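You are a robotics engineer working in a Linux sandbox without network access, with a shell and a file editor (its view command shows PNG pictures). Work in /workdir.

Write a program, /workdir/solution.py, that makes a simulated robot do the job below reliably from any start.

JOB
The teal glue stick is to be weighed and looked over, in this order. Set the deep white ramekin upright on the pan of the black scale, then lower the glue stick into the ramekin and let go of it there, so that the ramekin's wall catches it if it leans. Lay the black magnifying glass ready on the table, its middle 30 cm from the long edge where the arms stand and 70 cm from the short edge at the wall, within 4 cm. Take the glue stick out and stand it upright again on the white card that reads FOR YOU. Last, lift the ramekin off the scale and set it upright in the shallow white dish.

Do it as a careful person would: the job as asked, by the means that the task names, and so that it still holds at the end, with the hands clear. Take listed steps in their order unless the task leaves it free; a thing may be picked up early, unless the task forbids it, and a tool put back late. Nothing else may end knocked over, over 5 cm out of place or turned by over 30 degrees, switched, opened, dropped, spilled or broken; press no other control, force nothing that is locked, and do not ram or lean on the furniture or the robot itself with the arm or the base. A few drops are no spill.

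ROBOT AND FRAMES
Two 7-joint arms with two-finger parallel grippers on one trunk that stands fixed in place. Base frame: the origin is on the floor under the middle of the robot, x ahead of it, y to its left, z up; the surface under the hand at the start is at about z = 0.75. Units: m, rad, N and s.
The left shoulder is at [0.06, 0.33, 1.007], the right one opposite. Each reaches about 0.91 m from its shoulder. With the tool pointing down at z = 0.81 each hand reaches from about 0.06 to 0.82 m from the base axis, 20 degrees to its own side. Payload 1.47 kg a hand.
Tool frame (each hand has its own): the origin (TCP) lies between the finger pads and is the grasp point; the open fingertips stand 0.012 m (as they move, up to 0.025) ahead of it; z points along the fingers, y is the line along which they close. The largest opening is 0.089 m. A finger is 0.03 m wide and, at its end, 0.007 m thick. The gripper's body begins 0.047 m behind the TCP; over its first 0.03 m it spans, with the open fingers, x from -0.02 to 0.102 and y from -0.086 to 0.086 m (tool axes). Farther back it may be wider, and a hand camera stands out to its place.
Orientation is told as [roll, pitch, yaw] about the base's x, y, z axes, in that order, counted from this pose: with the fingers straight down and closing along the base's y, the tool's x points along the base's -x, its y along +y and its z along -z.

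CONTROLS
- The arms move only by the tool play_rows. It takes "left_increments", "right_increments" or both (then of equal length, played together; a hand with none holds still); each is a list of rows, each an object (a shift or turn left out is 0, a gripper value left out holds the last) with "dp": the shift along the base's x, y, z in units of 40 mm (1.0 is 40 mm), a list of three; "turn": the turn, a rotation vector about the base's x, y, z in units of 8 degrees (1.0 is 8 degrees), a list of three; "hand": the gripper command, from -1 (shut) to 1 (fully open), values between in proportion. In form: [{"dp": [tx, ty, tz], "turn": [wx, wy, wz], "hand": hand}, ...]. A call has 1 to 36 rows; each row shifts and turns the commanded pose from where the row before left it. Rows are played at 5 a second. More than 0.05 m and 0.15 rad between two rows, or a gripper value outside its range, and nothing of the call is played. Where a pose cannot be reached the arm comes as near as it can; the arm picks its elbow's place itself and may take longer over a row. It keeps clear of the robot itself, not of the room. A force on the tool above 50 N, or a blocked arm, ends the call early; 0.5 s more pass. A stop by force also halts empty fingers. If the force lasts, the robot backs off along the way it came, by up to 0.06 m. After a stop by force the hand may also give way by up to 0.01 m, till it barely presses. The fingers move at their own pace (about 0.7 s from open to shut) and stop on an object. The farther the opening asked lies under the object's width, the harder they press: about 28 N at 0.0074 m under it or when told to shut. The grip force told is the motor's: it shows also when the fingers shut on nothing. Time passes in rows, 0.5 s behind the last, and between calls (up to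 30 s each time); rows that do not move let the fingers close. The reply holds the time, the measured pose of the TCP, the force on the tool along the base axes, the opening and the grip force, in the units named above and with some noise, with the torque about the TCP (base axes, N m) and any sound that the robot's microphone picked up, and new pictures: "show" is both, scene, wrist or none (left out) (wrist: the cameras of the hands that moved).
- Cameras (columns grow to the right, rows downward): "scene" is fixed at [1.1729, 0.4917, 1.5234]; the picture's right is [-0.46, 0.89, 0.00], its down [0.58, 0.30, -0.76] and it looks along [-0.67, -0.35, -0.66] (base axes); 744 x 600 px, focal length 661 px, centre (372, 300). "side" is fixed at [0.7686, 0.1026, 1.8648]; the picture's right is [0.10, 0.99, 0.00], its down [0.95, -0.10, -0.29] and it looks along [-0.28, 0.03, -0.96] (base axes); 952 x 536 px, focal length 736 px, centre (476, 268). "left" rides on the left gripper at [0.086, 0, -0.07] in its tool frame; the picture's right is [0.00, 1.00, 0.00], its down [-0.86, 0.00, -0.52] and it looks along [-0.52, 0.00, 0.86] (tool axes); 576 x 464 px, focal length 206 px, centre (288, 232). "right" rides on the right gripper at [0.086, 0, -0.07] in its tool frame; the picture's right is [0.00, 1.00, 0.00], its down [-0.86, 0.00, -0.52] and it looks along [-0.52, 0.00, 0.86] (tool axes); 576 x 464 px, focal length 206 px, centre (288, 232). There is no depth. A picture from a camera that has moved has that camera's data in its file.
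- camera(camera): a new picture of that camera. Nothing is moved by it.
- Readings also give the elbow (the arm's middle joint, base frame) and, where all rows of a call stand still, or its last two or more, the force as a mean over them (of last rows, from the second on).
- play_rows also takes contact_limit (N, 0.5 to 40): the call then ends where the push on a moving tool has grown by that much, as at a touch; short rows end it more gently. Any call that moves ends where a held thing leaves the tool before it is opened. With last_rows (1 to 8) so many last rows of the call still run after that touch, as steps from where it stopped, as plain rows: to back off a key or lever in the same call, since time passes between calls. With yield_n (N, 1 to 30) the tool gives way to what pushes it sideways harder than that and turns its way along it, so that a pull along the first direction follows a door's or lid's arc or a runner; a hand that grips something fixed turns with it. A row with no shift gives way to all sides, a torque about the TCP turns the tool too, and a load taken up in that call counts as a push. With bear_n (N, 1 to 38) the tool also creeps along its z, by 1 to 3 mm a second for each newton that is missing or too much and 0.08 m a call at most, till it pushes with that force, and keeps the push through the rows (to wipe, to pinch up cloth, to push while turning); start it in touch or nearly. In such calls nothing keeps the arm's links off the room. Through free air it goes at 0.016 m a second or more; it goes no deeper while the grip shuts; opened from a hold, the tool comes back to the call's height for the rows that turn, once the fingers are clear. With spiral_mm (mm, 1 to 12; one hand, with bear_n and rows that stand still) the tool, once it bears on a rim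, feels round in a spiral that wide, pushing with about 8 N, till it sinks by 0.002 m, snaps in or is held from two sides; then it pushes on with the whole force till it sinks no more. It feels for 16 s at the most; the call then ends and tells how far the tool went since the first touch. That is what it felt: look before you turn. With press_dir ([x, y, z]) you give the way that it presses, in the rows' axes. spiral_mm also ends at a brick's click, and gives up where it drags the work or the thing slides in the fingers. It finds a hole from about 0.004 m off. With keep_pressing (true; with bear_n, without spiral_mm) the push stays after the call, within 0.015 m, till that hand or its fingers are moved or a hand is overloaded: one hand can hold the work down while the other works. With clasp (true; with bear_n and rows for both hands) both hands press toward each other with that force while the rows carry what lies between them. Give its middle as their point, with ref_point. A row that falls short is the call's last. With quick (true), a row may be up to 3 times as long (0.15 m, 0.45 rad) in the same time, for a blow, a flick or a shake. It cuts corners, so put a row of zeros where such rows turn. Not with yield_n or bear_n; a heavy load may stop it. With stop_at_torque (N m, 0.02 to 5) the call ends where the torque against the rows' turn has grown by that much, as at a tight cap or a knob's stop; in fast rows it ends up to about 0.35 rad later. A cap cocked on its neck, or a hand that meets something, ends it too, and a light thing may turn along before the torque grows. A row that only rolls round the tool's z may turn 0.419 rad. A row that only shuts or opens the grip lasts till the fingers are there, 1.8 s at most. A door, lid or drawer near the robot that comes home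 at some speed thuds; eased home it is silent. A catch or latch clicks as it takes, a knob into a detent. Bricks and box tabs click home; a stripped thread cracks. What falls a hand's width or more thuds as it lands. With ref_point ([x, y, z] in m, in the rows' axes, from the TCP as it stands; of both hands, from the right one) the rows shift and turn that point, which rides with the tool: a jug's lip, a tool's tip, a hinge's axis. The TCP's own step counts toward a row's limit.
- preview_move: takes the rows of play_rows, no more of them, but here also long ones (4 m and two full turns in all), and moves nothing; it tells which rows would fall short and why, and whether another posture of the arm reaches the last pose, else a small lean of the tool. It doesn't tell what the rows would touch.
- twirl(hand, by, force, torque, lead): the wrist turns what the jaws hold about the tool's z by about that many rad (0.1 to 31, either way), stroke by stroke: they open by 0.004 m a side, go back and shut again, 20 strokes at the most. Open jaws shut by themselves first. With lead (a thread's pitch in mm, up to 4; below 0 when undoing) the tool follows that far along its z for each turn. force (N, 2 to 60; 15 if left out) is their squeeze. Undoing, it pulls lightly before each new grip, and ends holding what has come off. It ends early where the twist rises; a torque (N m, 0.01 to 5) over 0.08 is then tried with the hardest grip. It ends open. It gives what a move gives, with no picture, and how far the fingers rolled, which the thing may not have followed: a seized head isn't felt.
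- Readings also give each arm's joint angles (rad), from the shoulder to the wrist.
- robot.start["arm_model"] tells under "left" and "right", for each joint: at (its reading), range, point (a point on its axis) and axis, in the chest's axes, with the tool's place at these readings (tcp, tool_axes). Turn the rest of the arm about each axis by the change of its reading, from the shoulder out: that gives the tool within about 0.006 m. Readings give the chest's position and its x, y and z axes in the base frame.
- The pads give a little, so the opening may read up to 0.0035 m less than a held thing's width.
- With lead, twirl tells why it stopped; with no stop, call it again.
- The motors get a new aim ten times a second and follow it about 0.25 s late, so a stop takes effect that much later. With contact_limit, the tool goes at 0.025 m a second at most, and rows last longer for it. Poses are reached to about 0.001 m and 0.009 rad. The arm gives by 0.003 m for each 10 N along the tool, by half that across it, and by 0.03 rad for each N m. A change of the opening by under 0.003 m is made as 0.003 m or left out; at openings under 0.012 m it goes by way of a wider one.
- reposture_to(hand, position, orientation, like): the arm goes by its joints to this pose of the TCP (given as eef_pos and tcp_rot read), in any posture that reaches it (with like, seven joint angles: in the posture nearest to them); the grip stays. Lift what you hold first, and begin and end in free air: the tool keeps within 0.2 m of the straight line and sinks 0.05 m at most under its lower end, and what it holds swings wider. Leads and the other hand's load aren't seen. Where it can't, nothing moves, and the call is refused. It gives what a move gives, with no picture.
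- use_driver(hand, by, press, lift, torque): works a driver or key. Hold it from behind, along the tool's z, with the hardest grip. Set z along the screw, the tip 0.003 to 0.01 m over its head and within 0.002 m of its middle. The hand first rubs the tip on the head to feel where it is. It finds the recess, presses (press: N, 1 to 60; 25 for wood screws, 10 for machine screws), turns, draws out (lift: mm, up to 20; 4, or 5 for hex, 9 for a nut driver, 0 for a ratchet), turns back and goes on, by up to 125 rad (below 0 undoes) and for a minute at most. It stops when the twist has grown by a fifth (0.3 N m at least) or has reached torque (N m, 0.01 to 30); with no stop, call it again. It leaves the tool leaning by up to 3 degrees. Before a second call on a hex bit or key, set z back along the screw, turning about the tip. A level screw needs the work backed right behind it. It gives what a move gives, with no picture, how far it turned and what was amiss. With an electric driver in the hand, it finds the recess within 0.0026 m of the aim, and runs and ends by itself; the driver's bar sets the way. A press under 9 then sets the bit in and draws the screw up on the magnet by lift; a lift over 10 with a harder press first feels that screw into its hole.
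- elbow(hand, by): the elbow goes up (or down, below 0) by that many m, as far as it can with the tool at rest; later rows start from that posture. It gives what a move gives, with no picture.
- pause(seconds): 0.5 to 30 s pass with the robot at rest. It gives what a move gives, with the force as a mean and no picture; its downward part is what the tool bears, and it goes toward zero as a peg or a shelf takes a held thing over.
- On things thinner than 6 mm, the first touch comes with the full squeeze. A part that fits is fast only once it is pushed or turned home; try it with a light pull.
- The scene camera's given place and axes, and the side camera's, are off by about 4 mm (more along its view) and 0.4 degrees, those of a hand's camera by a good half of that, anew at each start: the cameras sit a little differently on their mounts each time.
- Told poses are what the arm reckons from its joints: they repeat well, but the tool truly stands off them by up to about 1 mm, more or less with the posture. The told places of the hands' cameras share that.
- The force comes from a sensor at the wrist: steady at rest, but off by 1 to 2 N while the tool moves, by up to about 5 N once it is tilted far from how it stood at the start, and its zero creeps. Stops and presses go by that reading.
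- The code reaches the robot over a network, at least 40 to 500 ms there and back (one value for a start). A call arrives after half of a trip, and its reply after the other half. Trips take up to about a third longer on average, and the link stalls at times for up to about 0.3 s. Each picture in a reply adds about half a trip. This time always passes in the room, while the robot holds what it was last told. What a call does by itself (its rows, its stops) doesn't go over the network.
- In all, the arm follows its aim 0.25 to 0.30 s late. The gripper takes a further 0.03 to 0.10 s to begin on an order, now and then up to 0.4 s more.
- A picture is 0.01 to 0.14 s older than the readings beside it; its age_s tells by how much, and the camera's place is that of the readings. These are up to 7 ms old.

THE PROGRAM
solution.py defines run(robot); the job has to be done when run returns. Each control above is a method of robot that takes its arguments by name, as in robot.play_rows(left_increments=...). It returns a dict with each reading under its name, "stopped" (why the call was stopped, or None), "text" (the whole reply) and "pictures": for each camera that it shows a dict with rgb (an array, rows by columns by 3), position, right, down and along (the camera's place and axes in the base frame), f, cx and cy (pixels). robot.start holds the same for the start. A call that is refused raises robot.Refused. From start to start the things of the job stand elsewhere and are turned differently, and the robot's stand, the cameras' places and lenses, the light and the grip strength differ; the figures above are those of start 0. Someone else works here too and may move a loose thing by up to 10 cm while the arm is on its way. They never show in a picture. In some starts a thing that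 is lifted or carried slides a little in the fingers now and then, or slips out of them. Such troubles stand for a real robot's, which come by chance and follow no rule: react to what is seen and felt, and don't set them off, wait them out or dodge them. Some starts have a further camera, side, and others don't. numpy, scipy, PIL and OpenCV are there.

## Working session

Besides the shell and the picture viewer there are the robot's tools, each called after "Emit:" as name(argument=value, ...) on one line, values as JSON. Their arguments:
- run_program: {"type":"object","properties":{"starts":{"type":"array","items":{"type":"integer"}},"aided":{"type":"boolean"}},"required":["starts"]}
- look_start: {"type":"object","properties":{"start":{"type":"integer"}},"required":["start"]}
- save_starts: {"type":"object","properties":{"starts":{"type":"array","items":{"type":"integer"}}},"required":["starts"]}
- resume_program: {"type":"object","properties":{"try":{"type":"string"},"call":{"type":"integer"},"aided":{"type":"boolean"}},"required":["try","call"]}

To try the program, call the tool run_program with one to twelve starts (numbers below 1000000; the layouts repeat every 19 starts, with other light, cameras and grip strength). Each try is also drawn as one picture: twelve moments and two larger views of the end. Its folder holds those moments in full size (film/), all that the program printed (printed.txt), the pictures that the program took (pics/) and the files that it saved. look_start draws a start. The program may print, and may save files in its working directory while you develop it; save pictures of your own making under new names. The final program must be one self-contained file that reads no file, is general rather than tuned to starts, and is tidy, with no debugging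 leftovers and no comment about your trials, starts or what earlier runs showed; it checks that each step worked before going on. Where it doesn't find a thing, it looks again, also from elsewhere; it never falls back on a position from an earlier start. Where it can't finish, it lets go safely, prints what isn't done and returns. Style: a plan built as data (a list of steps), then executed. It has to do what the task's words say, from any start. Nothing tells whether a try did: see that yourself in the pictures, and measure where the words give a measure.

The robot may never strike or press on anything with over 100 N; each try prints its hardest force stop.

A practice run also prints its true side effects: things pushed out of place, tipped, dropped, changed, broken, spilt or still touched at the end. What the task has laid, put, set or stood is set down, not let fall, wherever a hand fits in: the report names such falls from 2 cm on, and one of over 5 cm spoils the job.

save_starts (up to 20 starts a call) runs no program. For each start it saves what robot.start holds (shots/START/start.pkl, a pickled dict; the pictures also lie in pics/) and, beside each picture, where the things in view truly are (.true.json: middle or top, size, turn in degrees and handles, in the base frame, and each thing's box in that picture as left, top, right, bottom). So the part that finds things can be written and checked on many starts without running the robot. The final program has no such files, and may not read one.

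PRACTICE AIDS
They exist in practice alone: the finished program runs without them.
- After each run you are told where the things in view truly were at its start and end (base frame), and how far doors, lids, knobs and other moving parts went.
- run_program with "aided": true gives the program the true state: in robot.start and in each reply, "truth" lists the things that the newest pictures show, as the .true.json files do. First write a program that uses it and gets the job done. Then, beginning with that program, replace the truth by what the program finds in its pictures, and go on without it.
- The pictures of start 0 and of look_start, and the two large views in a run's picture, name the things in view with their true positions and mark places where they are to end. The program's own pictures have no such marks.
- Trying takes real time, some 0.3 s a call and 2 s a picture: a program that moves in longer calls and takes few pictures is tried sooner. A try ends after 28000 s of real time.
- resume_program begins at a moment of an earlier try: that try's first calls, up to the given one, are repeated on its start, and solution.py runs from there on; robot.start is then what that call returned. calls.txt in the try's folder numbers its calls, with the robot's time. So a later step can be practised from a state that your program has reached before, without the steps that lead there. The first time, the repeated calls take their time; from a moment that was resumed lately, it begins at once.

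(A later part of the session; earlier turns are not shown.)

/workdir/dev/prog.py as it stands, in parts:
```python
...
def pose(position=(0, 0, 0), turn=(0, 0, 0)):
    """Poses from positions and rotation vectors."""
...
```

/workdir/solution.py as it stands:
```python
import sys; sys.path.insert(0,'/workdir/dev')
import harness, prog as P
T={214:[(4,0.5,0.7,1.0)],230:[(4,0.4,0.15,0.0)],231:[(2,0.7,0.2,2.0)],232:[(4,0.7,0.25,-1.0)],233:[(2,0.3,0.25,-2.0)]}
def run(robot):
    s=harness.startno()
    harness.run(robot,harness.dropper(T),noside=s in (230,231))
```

Emit:
run_program(starts=[214,230,231,232,233], aided=true)

```text
start 214: the program ran to its end; ended at 384 s after 171 calls; force stops 0; side effects: glue on the floor; glue was dropped, not set down; picture: runs/017_start214/film.png
truly, at the start (base frame, m): bead bowl middle [0.444, 0.254, 0.773], turned 90.0 degrees; bead scale pan top [0.578, -0.06, 0.768], turned -90.0 degrees; glue stick middle [0.683, 0.164, 0.798], turned 127.0 degrees; magnifying glass middle [0.443, 0.463, 0.759], turned -91.0 degrees; craft table top [0.92, -0.06, 0.75], turned 90.0 degrees; gift card middle [0.47, -0.27, 0.751], turned 90.0 degrees; dish top [0.568, -0.288, 0.758], turned -176.0 degrees; bead scale tare button middle [0.474, -0.115, 0.769], slid to -0.0 (shut 0.0, open 0.002); bead scale middle [0.56, -0.06, 0.759], turned -90.0 degrees; bead dish middle [0.568, -0.288, 0.762], turned -176.0 degrees; rubber stamp middle [0.68, -0.29, 0.786], turned -90.0 degrees; ink pad middle [0.74, -0.19, 0.757], turned 90.0 degrees
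truly, at the end (base frame, m): bead bowl middle [0.579, -0.059, 0.791], turned 60.0 degrees; bead scale pan top [0.578, -0.06, 0.768], turned -90.0 degrees; glue stick middle [0.301, -0.2, 0.013], turned 61.0 degrees; magnifying glass middle [0.698, 0.086, 0.759], turned -29.0 degrees; craft table top [0.92, -0.06, 0.75], turned 90.0 degrees; gift card middle [0.47, -0.27, 0.751], turned 90.0 degrees; dish top [0.568, -0.288, 0.758], turned -176.0 degrees; bead dish middle [0.568, -0.288, 0.762], turned -176.0 degrees; bead scale tare button middle [0.474, -0.115, 0.769], slid to -0.0 (shut 0.0, open 0.002); green travel loom middle [0.678, -0.398, 0.765], turned 178.0 degrees; rubber stamp middle [0.68, -0.29, 0.786], turned -90.0 degrees; start key of the curing box middle [0.755, 0.525, 0.849], slid to -0.0 (shut 0.0, open 0.002)
truly, parts that move: bead scale tare button slides from 0 (shut) to 2 (open) mm: -0 at the start, -0 to -0 on the way, -0 at the end; start key of the curing box slides from 0 (shut) to 2 (open) mm: -0 at the start, -0 to -0 on the way, -0 at the end; curing drawer slides from 0 (shut) to 115 (open) mm: 0 at the start, 0 to 0 on the way, 0 at the end; press lever turns from 0 (shut) to 62 (open) degrees: -0 at the start, -0 to -0 on the way, -0 at the end; ink pad lid turns from 0 (shut) to 180 (open) degrees: 180 at the start, 180 to 180 on the way, 180 at the end; bead box lid turns from 0 (shut) to 186 (open) degrees: 186 at the start, 186 to 186 on the way, 186 at the end; press ram slides from 0 (shut) to 22 (open) mm: 0 at the start, 0 to 0 on the way, 0 at the end; sliding die slides from 0 (shut) to 100 (open) mm: 0 at the start, 0 to 0 on the way, 0 at the end
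[227] The glue stick slipped out of the fingers.
[381] Stopping (the glue stick is nowhere to be seen). Not done: stand the glue stick on the card; set the ramekin in the dish

start 230: the program ran to its end; ended at 296 s after 163 calls; force stops 0; side effects: glue on the floor; glue was dropped, not set down; picture: runs/017_start230/film.png
truly, at the start (base frame, m): bead bowl middle [0.774, 0.208, 0.773], turned 36.0 degrees; bead scale pan top [0.578, -0.01, 0.768], turned -90.0 degrees; glue stick middle [0.444, 0.231, 0.798], turned 36.0 degrees; magnifying glass middle [0.592, 0.405, 0.759], turned -93.0 degrees; craft table top [0.92, -0.01, 0.75], turned 90.0 degrees; gift card middle [0.455, -0.401, 0.751], turned 158.0 degrees; dish top [0.524, -0.254, 0.758], turned 46.0 degrees; bead scale tare button middle [0.474, -0.065, 0.769], slid to -0.0 (shut 0.0, open 0.002); bead dish middle [0.524, -0.254, 0.762], turned 46.0 degrees; bead scale middle [0.56, -0.01, 0.759], turned -90.0 degrees; rubber stamp middle [0.68, -0.24, 0.786], turned -90.0 degrees; ink pad middle [0.74, -0.14, 0.757], turned 90.0 degrees; green travel loom middle [0.678, -0.348, 0.765], turned 178.0 degrees
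truly, at the end (base frame, m): bead bowl middle [0.579, -0.009, 0.791], turned 6.0 degrees; bead scale pan top [0.578, -0.01, 0.768], turned -90.0 degrees; glue stick middle [0.239, -0.129, 0.013], turned 136.0 degrees; magnifying glass middle [0.701, 0.136, 0.759], turned -30.0 degrees; craft table top [0.92, -0.01, 0.75], turned 90.0 degrees; gift card middle [0.455, -0.401, 0.751], turned 158.0 degrees; dish top [0.524, -0.254, 0.758], turned 46.0 degrees; bead dish middle [0.524, -0.254, 0.762], turned 46.0 degrees; green travel loom middle [0.678, -0.348, 0.765], turned 178.0 degrees
truly, parts that move: bead scale tare button slides from 0 (shut) to 2 (open) mm: -0 at the start, -0 to -0 on the way, -0 at the end; start key of the curing box slides from 0 (shut) to 2 (open) mm: -0 at the start, -0 to -0 on the way, -0 at the end; curing drawer slides from 0 (shut) to 115 (open) mm: 0 at the start, 0 to 0 on the way, 0 at the end; press lever turns from 0 (shut) to 62 (open) degrees: -0 at the start, -0 to -0 on the way, -0 at the end; press ram slides from 0 (shut) to 22 (open) mm: 0 at the start, 0 to 0 on the way, 0 at the end; sliding die slides from 0 (shut) to 100 (open) mm: 0 at the start, 0 to 0 on the way, 0 at the end; bead box lid turns from 0 (shut) to 186 (open) degrees: 186 at the start, 186 to 186 on the way, 186 at the end; ink pad lid turns from 0 (shut) to 180 (open) degrees: 180 at the start, 180 to 180 on the way, 180 at the end
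[175] The glue stick slipped out of the fingers.
[295] Stopping (the glue stick is nowhere to be seen). Not done: stand the glue stick on the card; set the ramekin in the dish

start 231: the program ran to its end; ended at 307 s after 214 calls; force stops 0; side effects: none; picture: runs/017_start231/film.png
truly, at the start (base frame, m): bead bowl middle [0.66, 0.225, 0.773], turned 29.0 degrees; bead scale pan top [0.578, 0.04, 0.768], turned -90.0 degrees; glue stick middle [0.45, 0.2, 0.798], turned -95.0 degrees; magnifying glass middle [0.487, 0.416, 0.759], turned 108.0 degrees; craft table top [0.92, 0.04, 0.75], turned 90.0 degrees; gift card middle [0.56, -0.298, 0.751], turned -108.0 degrees; dish top [0.553, -0.153, 0.758], turned 160.0 degrees; bead scale tare button middle [0.474, -0.015, 0.769], slid to -0.0 (shut 0.0, open 0.002); bead dish middle [0.553, -0.153, 0.762], turned 160.0 degrees; bead scale middle [0.56, 0.04, 0.759], turned -90.0 degrees; rubber stamp middle [0.68, -0.19, 0.786], turned -90.0 degrees; ink pad middle [0.74, -0.09, 0.757], turned 90.0 degrees; green travel loom middle [0.678, -0.298, 0.765], turned 178.0 degrees
truly, at the end (base frame, m): bead bowl middle [0.554, -0.152, 0.789], turned 11.0 degrees; bead scale pan top [0.578, 0.04, 0.768], turned -90.0 degrees; glue stick middle [0.56, -0.3, 0.801], turned -44.0 degrees; magnifying glass middle [0.701, 0.188, 0.759], turned -30.0 degrees; craft table top [0.92, 0.04, 0.75], turned 90.0 degrees; gift card middle [0.56, -0.298, 0.751], turned -108.0 degrees; dish top [0.554, -0.152, 0.758], turned 160.0 degrees; bead dish middle [0.554, -0.152, 0.762], turned 160.0 degrees; green travel loom middle [0.678, -0.298, 0.765], turned 178.0 degrees
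truly, parts that move: bead scale tare button slides from 0 (shut) to 2 (open) mm: -0 at the start, -0 to -0 on the way, -0 at the end; start key of the curing box slides from 0 (shut) to 2 (open) mm: -0 at the start, -0 to -0 on the way, -0 at the end; press lever turns from 0 (shut) to 62 (open) degrees: -0 at the start, -0 to -0 on the way, -0 at the end; curing drawer slides from 0 (shut) to 115 (open) mm: 0 at the start, 0 to 0 on the way, 0 at the end; press ram slides from 0 (shut) to 22 (open) mm: 0 at the start, 0 to 0 on the way, 0 at the end; sliding die slides from 0 (shut) to 100 (open) mm: 0 at the start, 0 to 0 on the way, 0 at the end; bead box lid turns from 0 (shut) to 186 (open) degrees: 186 at the start, 186 to 186 on the way, 186 at the end; ink pad lid turns from 0 (shut) to 180 (open) degrees: 180 at the start, 180 to 180 on the way, 180 at the end
[102] The glue stick slipped out of the fingers.
[306] The job is done.

start 232: the program ran to its end; ended at 312 s after 195 calls; force stops 0; side effects: none; picture: runs/017_start232/film.png
truly, at the start (base frame, m): bead bowl middle [0.705, 0.23, 0.773], turned 19.0 degrees; bead scale pan top [0.578, -0.06, 0.768], turned -90.0 degrees; glue stick middle [0.69, 0.092, 0.798], turned 12.0 degrees; magnifying glass middle [0.46, 0.189, 0.759], turned 110.0 degrees; craft table top [0.92, -0.06, 0.75], turned 90.0 degrees; gift card middle [0.5, -0.367, 0.751], turned 163.0 degrees; dish top [0.593, -0.227, 0.758], turned 178.0 degrees; bead scale tare button middle [0.474, -0.115, 0.769], slid to -0.0 (shut 0.0, open 0.002); bead dish middle [0.593, -0.227, 0.762], turned 178.0 degrees; bead scale middle [0.56, -0.06, 0.759], turned -90.0 degrees; rubber stamp middle [0.68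, -0.29, 0.786], turned -90.0 degrees; ink pad middle [0.74, -0.19, 0.757], turned 90.0 degrees; green travel loom middle [0.678, -0.398, 0.765], turned 178.0 degrees
truly, at the end (base frame, m): bead bowl middle [0.594, -0.227, 0.789], turned -30.0 degrees; bead scale pan top [0.578, -0.06, 0.768], turned -90.0 degrees; glue stick middle [0.5, -0.367, 0.801], turned -67.0 degrees; magnifying glass middle [0.7, 0.087, 0.759], turned 135.0 degrees; craft table top [0.92, -0.06, 0.75], turned 90.0 degrees; gift card middle [0.5, -0.367, 0.751], turned 163.0 degrees; dish top [0.594, -0.227, 0.758], turned 178.0 degrees; bead dish middle [0.594, -0.227, 0.762], turned 178.0 degrees; bead scale tare button middle [0.474, -0.115, 0.769], slid to -0.0 (shut 0.0, open 0.002); green travel loom middle [0.678, -0.398, 0.765], turned 178.0 degrees; rubber stamp middle [0.68, -0.29, 0.786], turned -90.0 degrees; start key of the curing box middle [0.755, 0.525, 0.849], slid to -0.0 (shut 0.0, open 0.002)
truly, parts that move: bead scale tare button slides from 0 (shut) to 2 (open) mm: -0 at the start, -0 to -0 on the way, -0 at the end; start key of the curing box slides from 0 (shut) to 2 (open) mm: -0 at the start, -0 to -0 on the way, -0 at the end; curing drawer slides from 0 (shut) to 115 (open) mm: 0 at the start, 0 to 0 on the way, 0 at the end; press lever turns from 0 (shut) to 62 (open) degrees: -0 at the start, -0 to -0 on the way, -0 at the end; press ram slides from 0 (shut) to 22 (open) mm: 0 at the start, 0 to 0 on the way, 0 at the end; sliding die slides from 0 (shut) to 100 (open) mm: 0 at the start, 0 to 0 on the way, 0 at the end; bead box lid turns from 0 (shut) to 186 (open) degrees: 186 at the start, 186 to 186 on the way, 186 at the end; ink pad lid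 turns from 0 (shut) to 180 (open) degrees: 180 at the start, 180 to 180 on the way, 180 at the end
[210] The glue stick slipped out of the fingers.
[310] The job is done.

start 233: the program ran to its end; ended at 306 s after 195 calls; force stops 0; side effects: none; picture: runs/017_start233/film.png
truly, at the start (base frame, m): bead bowl middle [0.444, 0.254, 0.773], turned 90.0 degrees; bead scale pan top [0.578, -0.06, 0.768], turned -90.0 degrees; glue stick middle [0.683, 0.164, 0.798], turned 127.0 degrees; magnifying glass middle [0.443, 0.463, 0.759], turned -91.0 degrees; craft table top [0.92, -0.06, 0.75], turned 90.0 degrees; gift card middle [0.47, -0.27, 0.751], turned 90.0 degrees; dish top [0.568, -0.288, 0.758], turned -176.0 degrees; bead scale tare button middle [0.474, -0.115, 0.769], slid to -0.0 (shut 0.0, open 0.002); bead scale middle [0.56, -0.06, 0.759], turned -90.0 degrees
truly, at the end (base frame, m): bead bowl middle [0.568, -0.288, 0.789], turned 90.0 degrees; bead scale pan top [0.578, -0.06, 0.768], turned -90.0 degrees; glue stick middle [0.471, -0.271, 0.801], turned 110.0 degrees; magnifying glass middle [0.698, 0.09, 0.759], turned -15.0 degrees; craft table top [0.92, -0.06, 0.75], turned 90.0 degrees; gift card middle [0.47, -0.27, 0.751], turned 90.0 degrees; dish top [0.568, -0.288, 0.758], turned -177.0 degrees; bead dish middle [0.568, -0.288, 0.762], turned -177.0 degrees; bead scale tare button middle [0.474, -0.115, 0.769], slid to -0.0 (shut 0.0, open 0.002); green travel loom middle [0.678, -0.398, 0.765], turned 178.0 degrees; rubber stamp middle [0.68, -0.29, 0.786], turned -90.0 degrees; start key of the curing box middle [0.755, 0.525, 0.849], slid to -0.0 (shut 0.0, open 0.002)
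truly, parts that move: bead scale tare button slides from 0 (shut) to 2 (open) mm: -0 at the start, -0 to -0 on the way, -0 at the end; start key of the curing box slides from 0 (shut) to 2 (open) mm: -0 at the start, -0 to -0 on the way, -0 at the end; curing drawer slides from 0 (shut) to 115 (open) mm: 0 at the start, 0 to 0 on the way, 0 at the end; press lever turns from 0 (shut) to 62 (open) degrees: -0 at the start, -0 to -0 on the way, -0 at the end; ink pad lid turns from 0 (shut) to 180 (open) degrees: 180 at the start, 180 to 180 on the way, 180 at the end; bead box lid turns from 0 (shut) to 186 (open) degrees: 186 at the start, 186 to 186 on the way, 186 at the end; press ram slides from 0 (shut) to 22 (open) mm: 0 at the start, 0 to 0 on the way, 0 at the end; sliding die slides from 0 (shut) to 100 (open) mm: 0 at the start, 0 to 0 on the way, 0 at the end
[119] The glue stick slipped out of the fingers.
[304] The job is done.
```

```bash
cd /workdir; for s in 230 214 232; do echo == $s; grep -B7 'FORCED' runs/017_start$s/trace.txt | sed 's/q \[[^]]*\]//' | cut -c1-120; done; cd dev; cat > o13.py <<'E'
import pickle,glob,numpy as np
from PIL import Image
import cv2
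ims=[]
for r in sorted(glob.glob('/workdir/runs/01[45]*')):
    calls,_=pickle.load(open(r+'/log.pkl','rb')); known=pickle.load(open(r+'/confirms.pkl','rb'))[0][2]; edge=known['table corner'].pose[0,3]
    prev=calls[0][2]; n=0; out=[]
    for name,k,x in calls[1:]:
        if name=='play_rows':
            h='left' if 'left_increments' in k else 'right'; rows=k[h+'_increments']
            if 0.022<prev[h+'_gripper_width']<0.027 and len(rows)>3 and 'contact_limit' not in k:
                p=np.array(prev[h+'_eef_pos'])+np.cumsum([np.array(q.get('dp',[0,0,0]))*0.04 for q in rows],0)
                if np.linalg.norm(p[-1,:2]-p[0,:2])>0.03: out.append(f"n{len(rows)} edge {p[:,0].min()-edge:.2f}/{p[:,0].mean()-edge:.2f} z {p[:,2].min():.2f}/{p[:,2].mean():.2f}/{p[:,2].max():.2f}")
        if 'left_eef_pos' in x: prev=x
    print(r[-3:],' | '.join(out))
E
python o13.py
```

```text
== 230
[159|97]  rows right 1 [ 0.58  -0.011  0.854] w 0.0248 F [-0.3, -0.1, 0.2]  
[159|98] landing stand the glue stick on the card False [ 0.454 -0.401  0.83  -1.657  0.    -0.003] 0.0s
[161|99]  rows right 7 [ 0.58  -0.011  0.927] w 0.0248 F [0.1, 0.2, -0.7]  
[165|100]  rows right 15 [ 0.533 -0.157  0.877] w 0.0707 F [-0.2, 0.1, -0.2]  
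[166|101]  rows right 3 [ 0.533 -0.157  0.877] w 0.0707 F [-0.2, 0.3, 0.1]  
[168|102]  rows right 5 [ 0.533 -0.157  0.937] w 0.0707 F [0.1, 0.2, -0.1]  
[169|103]  rows right 1 [ 0.533 -0.157  0.937] w 0.0 F [0.0, -0.1, 0.0]  
[169|103] FORCED DROP
== 214
[206|98]  rows right 1 [ 0.579 -0.059  0.854] w 0.0248 F [-0.7, -0.1, -0.5]  
[206|99] landing stand the glue stick on the card False [ 0.473 -0.27   0.83  -1.724 -0.004 -0.003] 0.0s
[209|100]  rows right 7 [ 0.578 -0.059  0.919] w 0.0248 F [-0.7, -0.1, -0.9]  
[214|101]  rows right 17 [ 0.53  -0.154  0.892] w 0.0708 F [-0.8, 0.2, -0.3]  
[216|102]  rows right 3 [ 0.53  -0.154  0.892] w 0.0708 F [-0.6, 0.2, -0.3]  
[219|103]  rows right 10 [ 0.531 -0.153  0.953] w 0.0708 F [-0.8, 0.3, -0.2]  
[220|104]  rows right 1 [ 0.532 -0.153  0.952] w 0.0 F [-0.8, 0.2, -0.2]  
[220|104] FORCED DROP
== 232
[191|103]  rows right 1 [ 0.579 -0.06   0.853] w 0.025 F [0.5, 0.1, 0.0]  
[191|104] landing stand the glue stick on the card False [ 0.499 -0.366  0.829 -1.754 -0.003  0.004] 0.0s
[194|105]  rows right 7 [ 0.579 -0.06   0.926] w 0.025 F [0.5, 0.0, -0.9]  
[199|106]  rows right 20 [ 0.487 -0.259  0.862] w 0.0714 F [0.0, -0.4, -0.6]  
[200|107]  rows right 3 [ 0.486 -0.259  0.862] w 0.0714 F [0.0, -0.5, -0.5]  
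[202|108]  rows right 6 [ 0.486 -0.259  0.923] w 0.0714 F [0.2, -0.1, -0.7]  
[204|109]  rows right 1 [ 0.486 -0.259  0.923] w 0.0 F [0.2, 0.2, -0.6]  
[204|109] FORCED DROP
190 n17 edge 0.11/0.19 z 0.86/0.89/0.93 | n25 edge 0.07/0.11 z 0.86/0.88/0.93
191 n22 edge 0.14/0.18 z 0.86/0.88/0.93 | n27 edge 0.05/0.10 z 0.86/0.88/0.93
192 n18 edge 0.06/0.14 z 0.86/0.89/0.93 | n26 edge 0.05/0.12 z 0.86/0.89/0.93
193 n18 edge 0.07/0.16 z 0.86/0.89/0.93 | n22 edge 0.12/0.14 z 0.87/0.89/0.93
194 n17 edge 0.16/0.19 z 0.86/0.89/0.93 | n21 edge 0.09/0.11 z 0.86/0.88/0.93
195 n22 edge 0.12/0.17 z 0.86/0.88/0.93 | n16 edge 0.07/0.12 z 0.86/0.89/0.93
196 n16 edge 0.12/0.15 z 0.86/0.89/0.93 | n22 edge 0.08/0.10 z 0.86/0.88/0.93
197 n11 edge 0.17/0.22 z 0.88/0.91/0.93 | n23 edge 0.05/0.08 z 0.86/0.88/0.93
198 n14 edge 0.15/0.17 z 0.86/0.90/0.93 | n23 edge 0.08/0.16 z 0.86/0.89/0.93
199 n19 edge 0.17/0.26 z 0.86/0.89/0.93 | n18 edge 0.15/0.22 z 0.86/0.89/0.93
200 n17 edge 0.17/0.21 z 0.86/0.89/0.93 | n24 edge 0.05/0.09 z 0.86/0.88/0.93
201 n22 edge 0.05/0.11 z 0.86/0.88/0.93 | n25 edge 0.07/0.16 z 0.86/0.89/0.93
202 n17 edge 0.13/0.17 z 0.86/0.89/0.93 | n13 edge 0.13/0.16 z 0.87/0.90/0.93
203 n22 edge 0.18/0.22 z 0.86/0.88/0.93 | n17 edge 0.16/0.22 z 0.86/0.89/0.93
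204 n18 edge 0.17/0.23 z 0.86/0.89/0.93 | n21 edge 0.13/0.18 z 0.86/0.88/0.93
205 n17 edge 0.18/0.23 z 0.86/0.89/0.93 | n15 edge 0.10/0.17 z 0.86/0.89/0.93
206 n18 edge 0.04/0.14 z 0.86/0.89/0.93 | n18 edge 0.12/0.20 z 0.86/0.89/0.93
207 n19 edge 0.17/0.19 z 0.86/0.89/0.93 | n18 edge 0.04/0.11 z 0.86/0.89/0.93
208 n16 edge 0.17/0.20 z 0.86/0.89/0.93 | n17 edge 0.05/0.13 z 0.86/0.89/0.93
```

```bash
cd /workdir; cp dev/prog.py dev/prog_v4.py; cp dev/prog.py solution.py; awk 'length>120{print FILENAME": "FNR": "length}' solution.py; grep -n 'open(\|import \|truth\|sleep' solution.py; python - <<'E'
import ast,re,collections
src=open('/workdir/solution.py').read(); t=ast.parse(src)
names=[n.name for n in ast.walk(t) if isinstance(n,(ast.FunctionDef,ast.ClassDef))]+[x.id for n in t.body if isinstance(n,ast.Assign) for tg in n.targets for x in ast.walk(tg) if isinstance(x,ast.Name)]
print([n for n in names if len(re.findall(r'\b'+n+r'\b',src))<2])
E
sed -n '/^def refine/,/^def fit_free/p;/    def search(self/,/    def spot/p' solution.py
```

```text
7:import copy
8:from contextlib import suppress
9:from dataclasses import dataclass, replace
11:import cv2
12:import numpy as np
13:from numpy.linalg import inv, norm
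14:from scipy.spatial.transform import Rotation
['__getitem__']
def refine(shape, view, guess, spread, frame=None):
    """The best fit near a guess, shifted and turned in the frame's axes (cross-entropy search)."""
    frame = pose(place(guess)) if frame is None else frame
    inner, free = inv(frame) @ guess, np.diag(spread)[spread > 0]
    if shape.round:
        free[:, 3:] -= np.outer(free[:, 3:] @ inner[:3, 2], inner[:3, 2])

    def varied(tries):
        return frame @ pose(*np.split(tries @ free, 2, -1)) @ inner

    random, mean, root = np.random.default_rng(0), np.zeros(len(free)), np.eye(len(free))
    for reach in np.geomspace(0.005, 0.0007, 5 + 2 * len(free)):
        tries = np.vstack([mean, mean + random.standard_normal((40 * len(free), len(free))) @ root.T])
        value = score(shape, view, varied(tries), float(reach)) - 0.002 * (tries ** 2).sum(1)
        best = tries[np.argsort(-value)[:len(tries) // 8]]
        root = np.linalg.cholesky(0.7 * (best - mean).T @ (best - mean) / len(best) + 0.1 * root @ root.T)
        mean = best.mean(0)
    found = varied(mean)
    (good,), (seen,) = match(shape, view, found[None], 0.002)
    colours = [shape.outline[:, -1] == kind for kind in set(shape.outline[:, -1])]
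    share = min([seen.mean()] + [2 * seen[these].mean() for these in colours])
    worst = min(np.median(good[these & (seen > 0)]) for these in colours) if share else 0
    quality = min((good * seen).sum() / max(seen.sum(), 1), worst + 0.25)
    return Fit(found, quality, share, view.doubt * norm(place(found) - view.eye))


def fit_free(shape, view, guess):
    def search(self, name, views, radius=np.inf):
        """Whether the views together show the thing, within the radius of where it was."""
        if name == "table corner":
            return self.search_corner(views)
        shape, views = SHAPES[name], [self.unhidden(name, view) for view in views]
        ground = self.heights(NAMES[:NAMES.index(name)] if shape.grips is not None else [])
        places, spine = at_height(ground).reshape(-1, 3), np.linspace(shape.marks[0][1], shape.marks[-1][1], 40)
        if name in self.known:
            places = places[norm(places[:, :2] - place(self[name])[:2], axis=1) < radius]
        guesses = [(self[name], 0.1)] if self.sighted(name) else []
        most, best, tried = 0.15, None, 0
        for rank, rests in enumerate(shape.rests):
            for view in views if most < 0.8 else ():
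                for guess in scan(shape, view, places, rests):
                    fit = fit_free(shape, view, guess)
                    new = all(gap(fit.pose, other) > 0.015 for other, _ in guesses)
                    if new and fit.fair and intrusion(ground, 0, fit.pose, spine) < 0.008:
                        guesses.append((fit.pose, -0.1 * rank))
            for guess, favour in guesses[tried:]:
                fits = [fit_free(shape, view, guess) for view in views]
                evidence = favour + sum(max(fit.evidence, -0.15) for fit in fits)
                fair = [fit for fit in fits if fit.fair]
                if fair and evidence > most:
                    most, best = evidence, max(fair, key=lambda fit: fit.evidence / fit.doubt)
            tried = len(guesses)
        if best:
            self.accept(name, best)
        return best is not None

    def spot(self, step):
```

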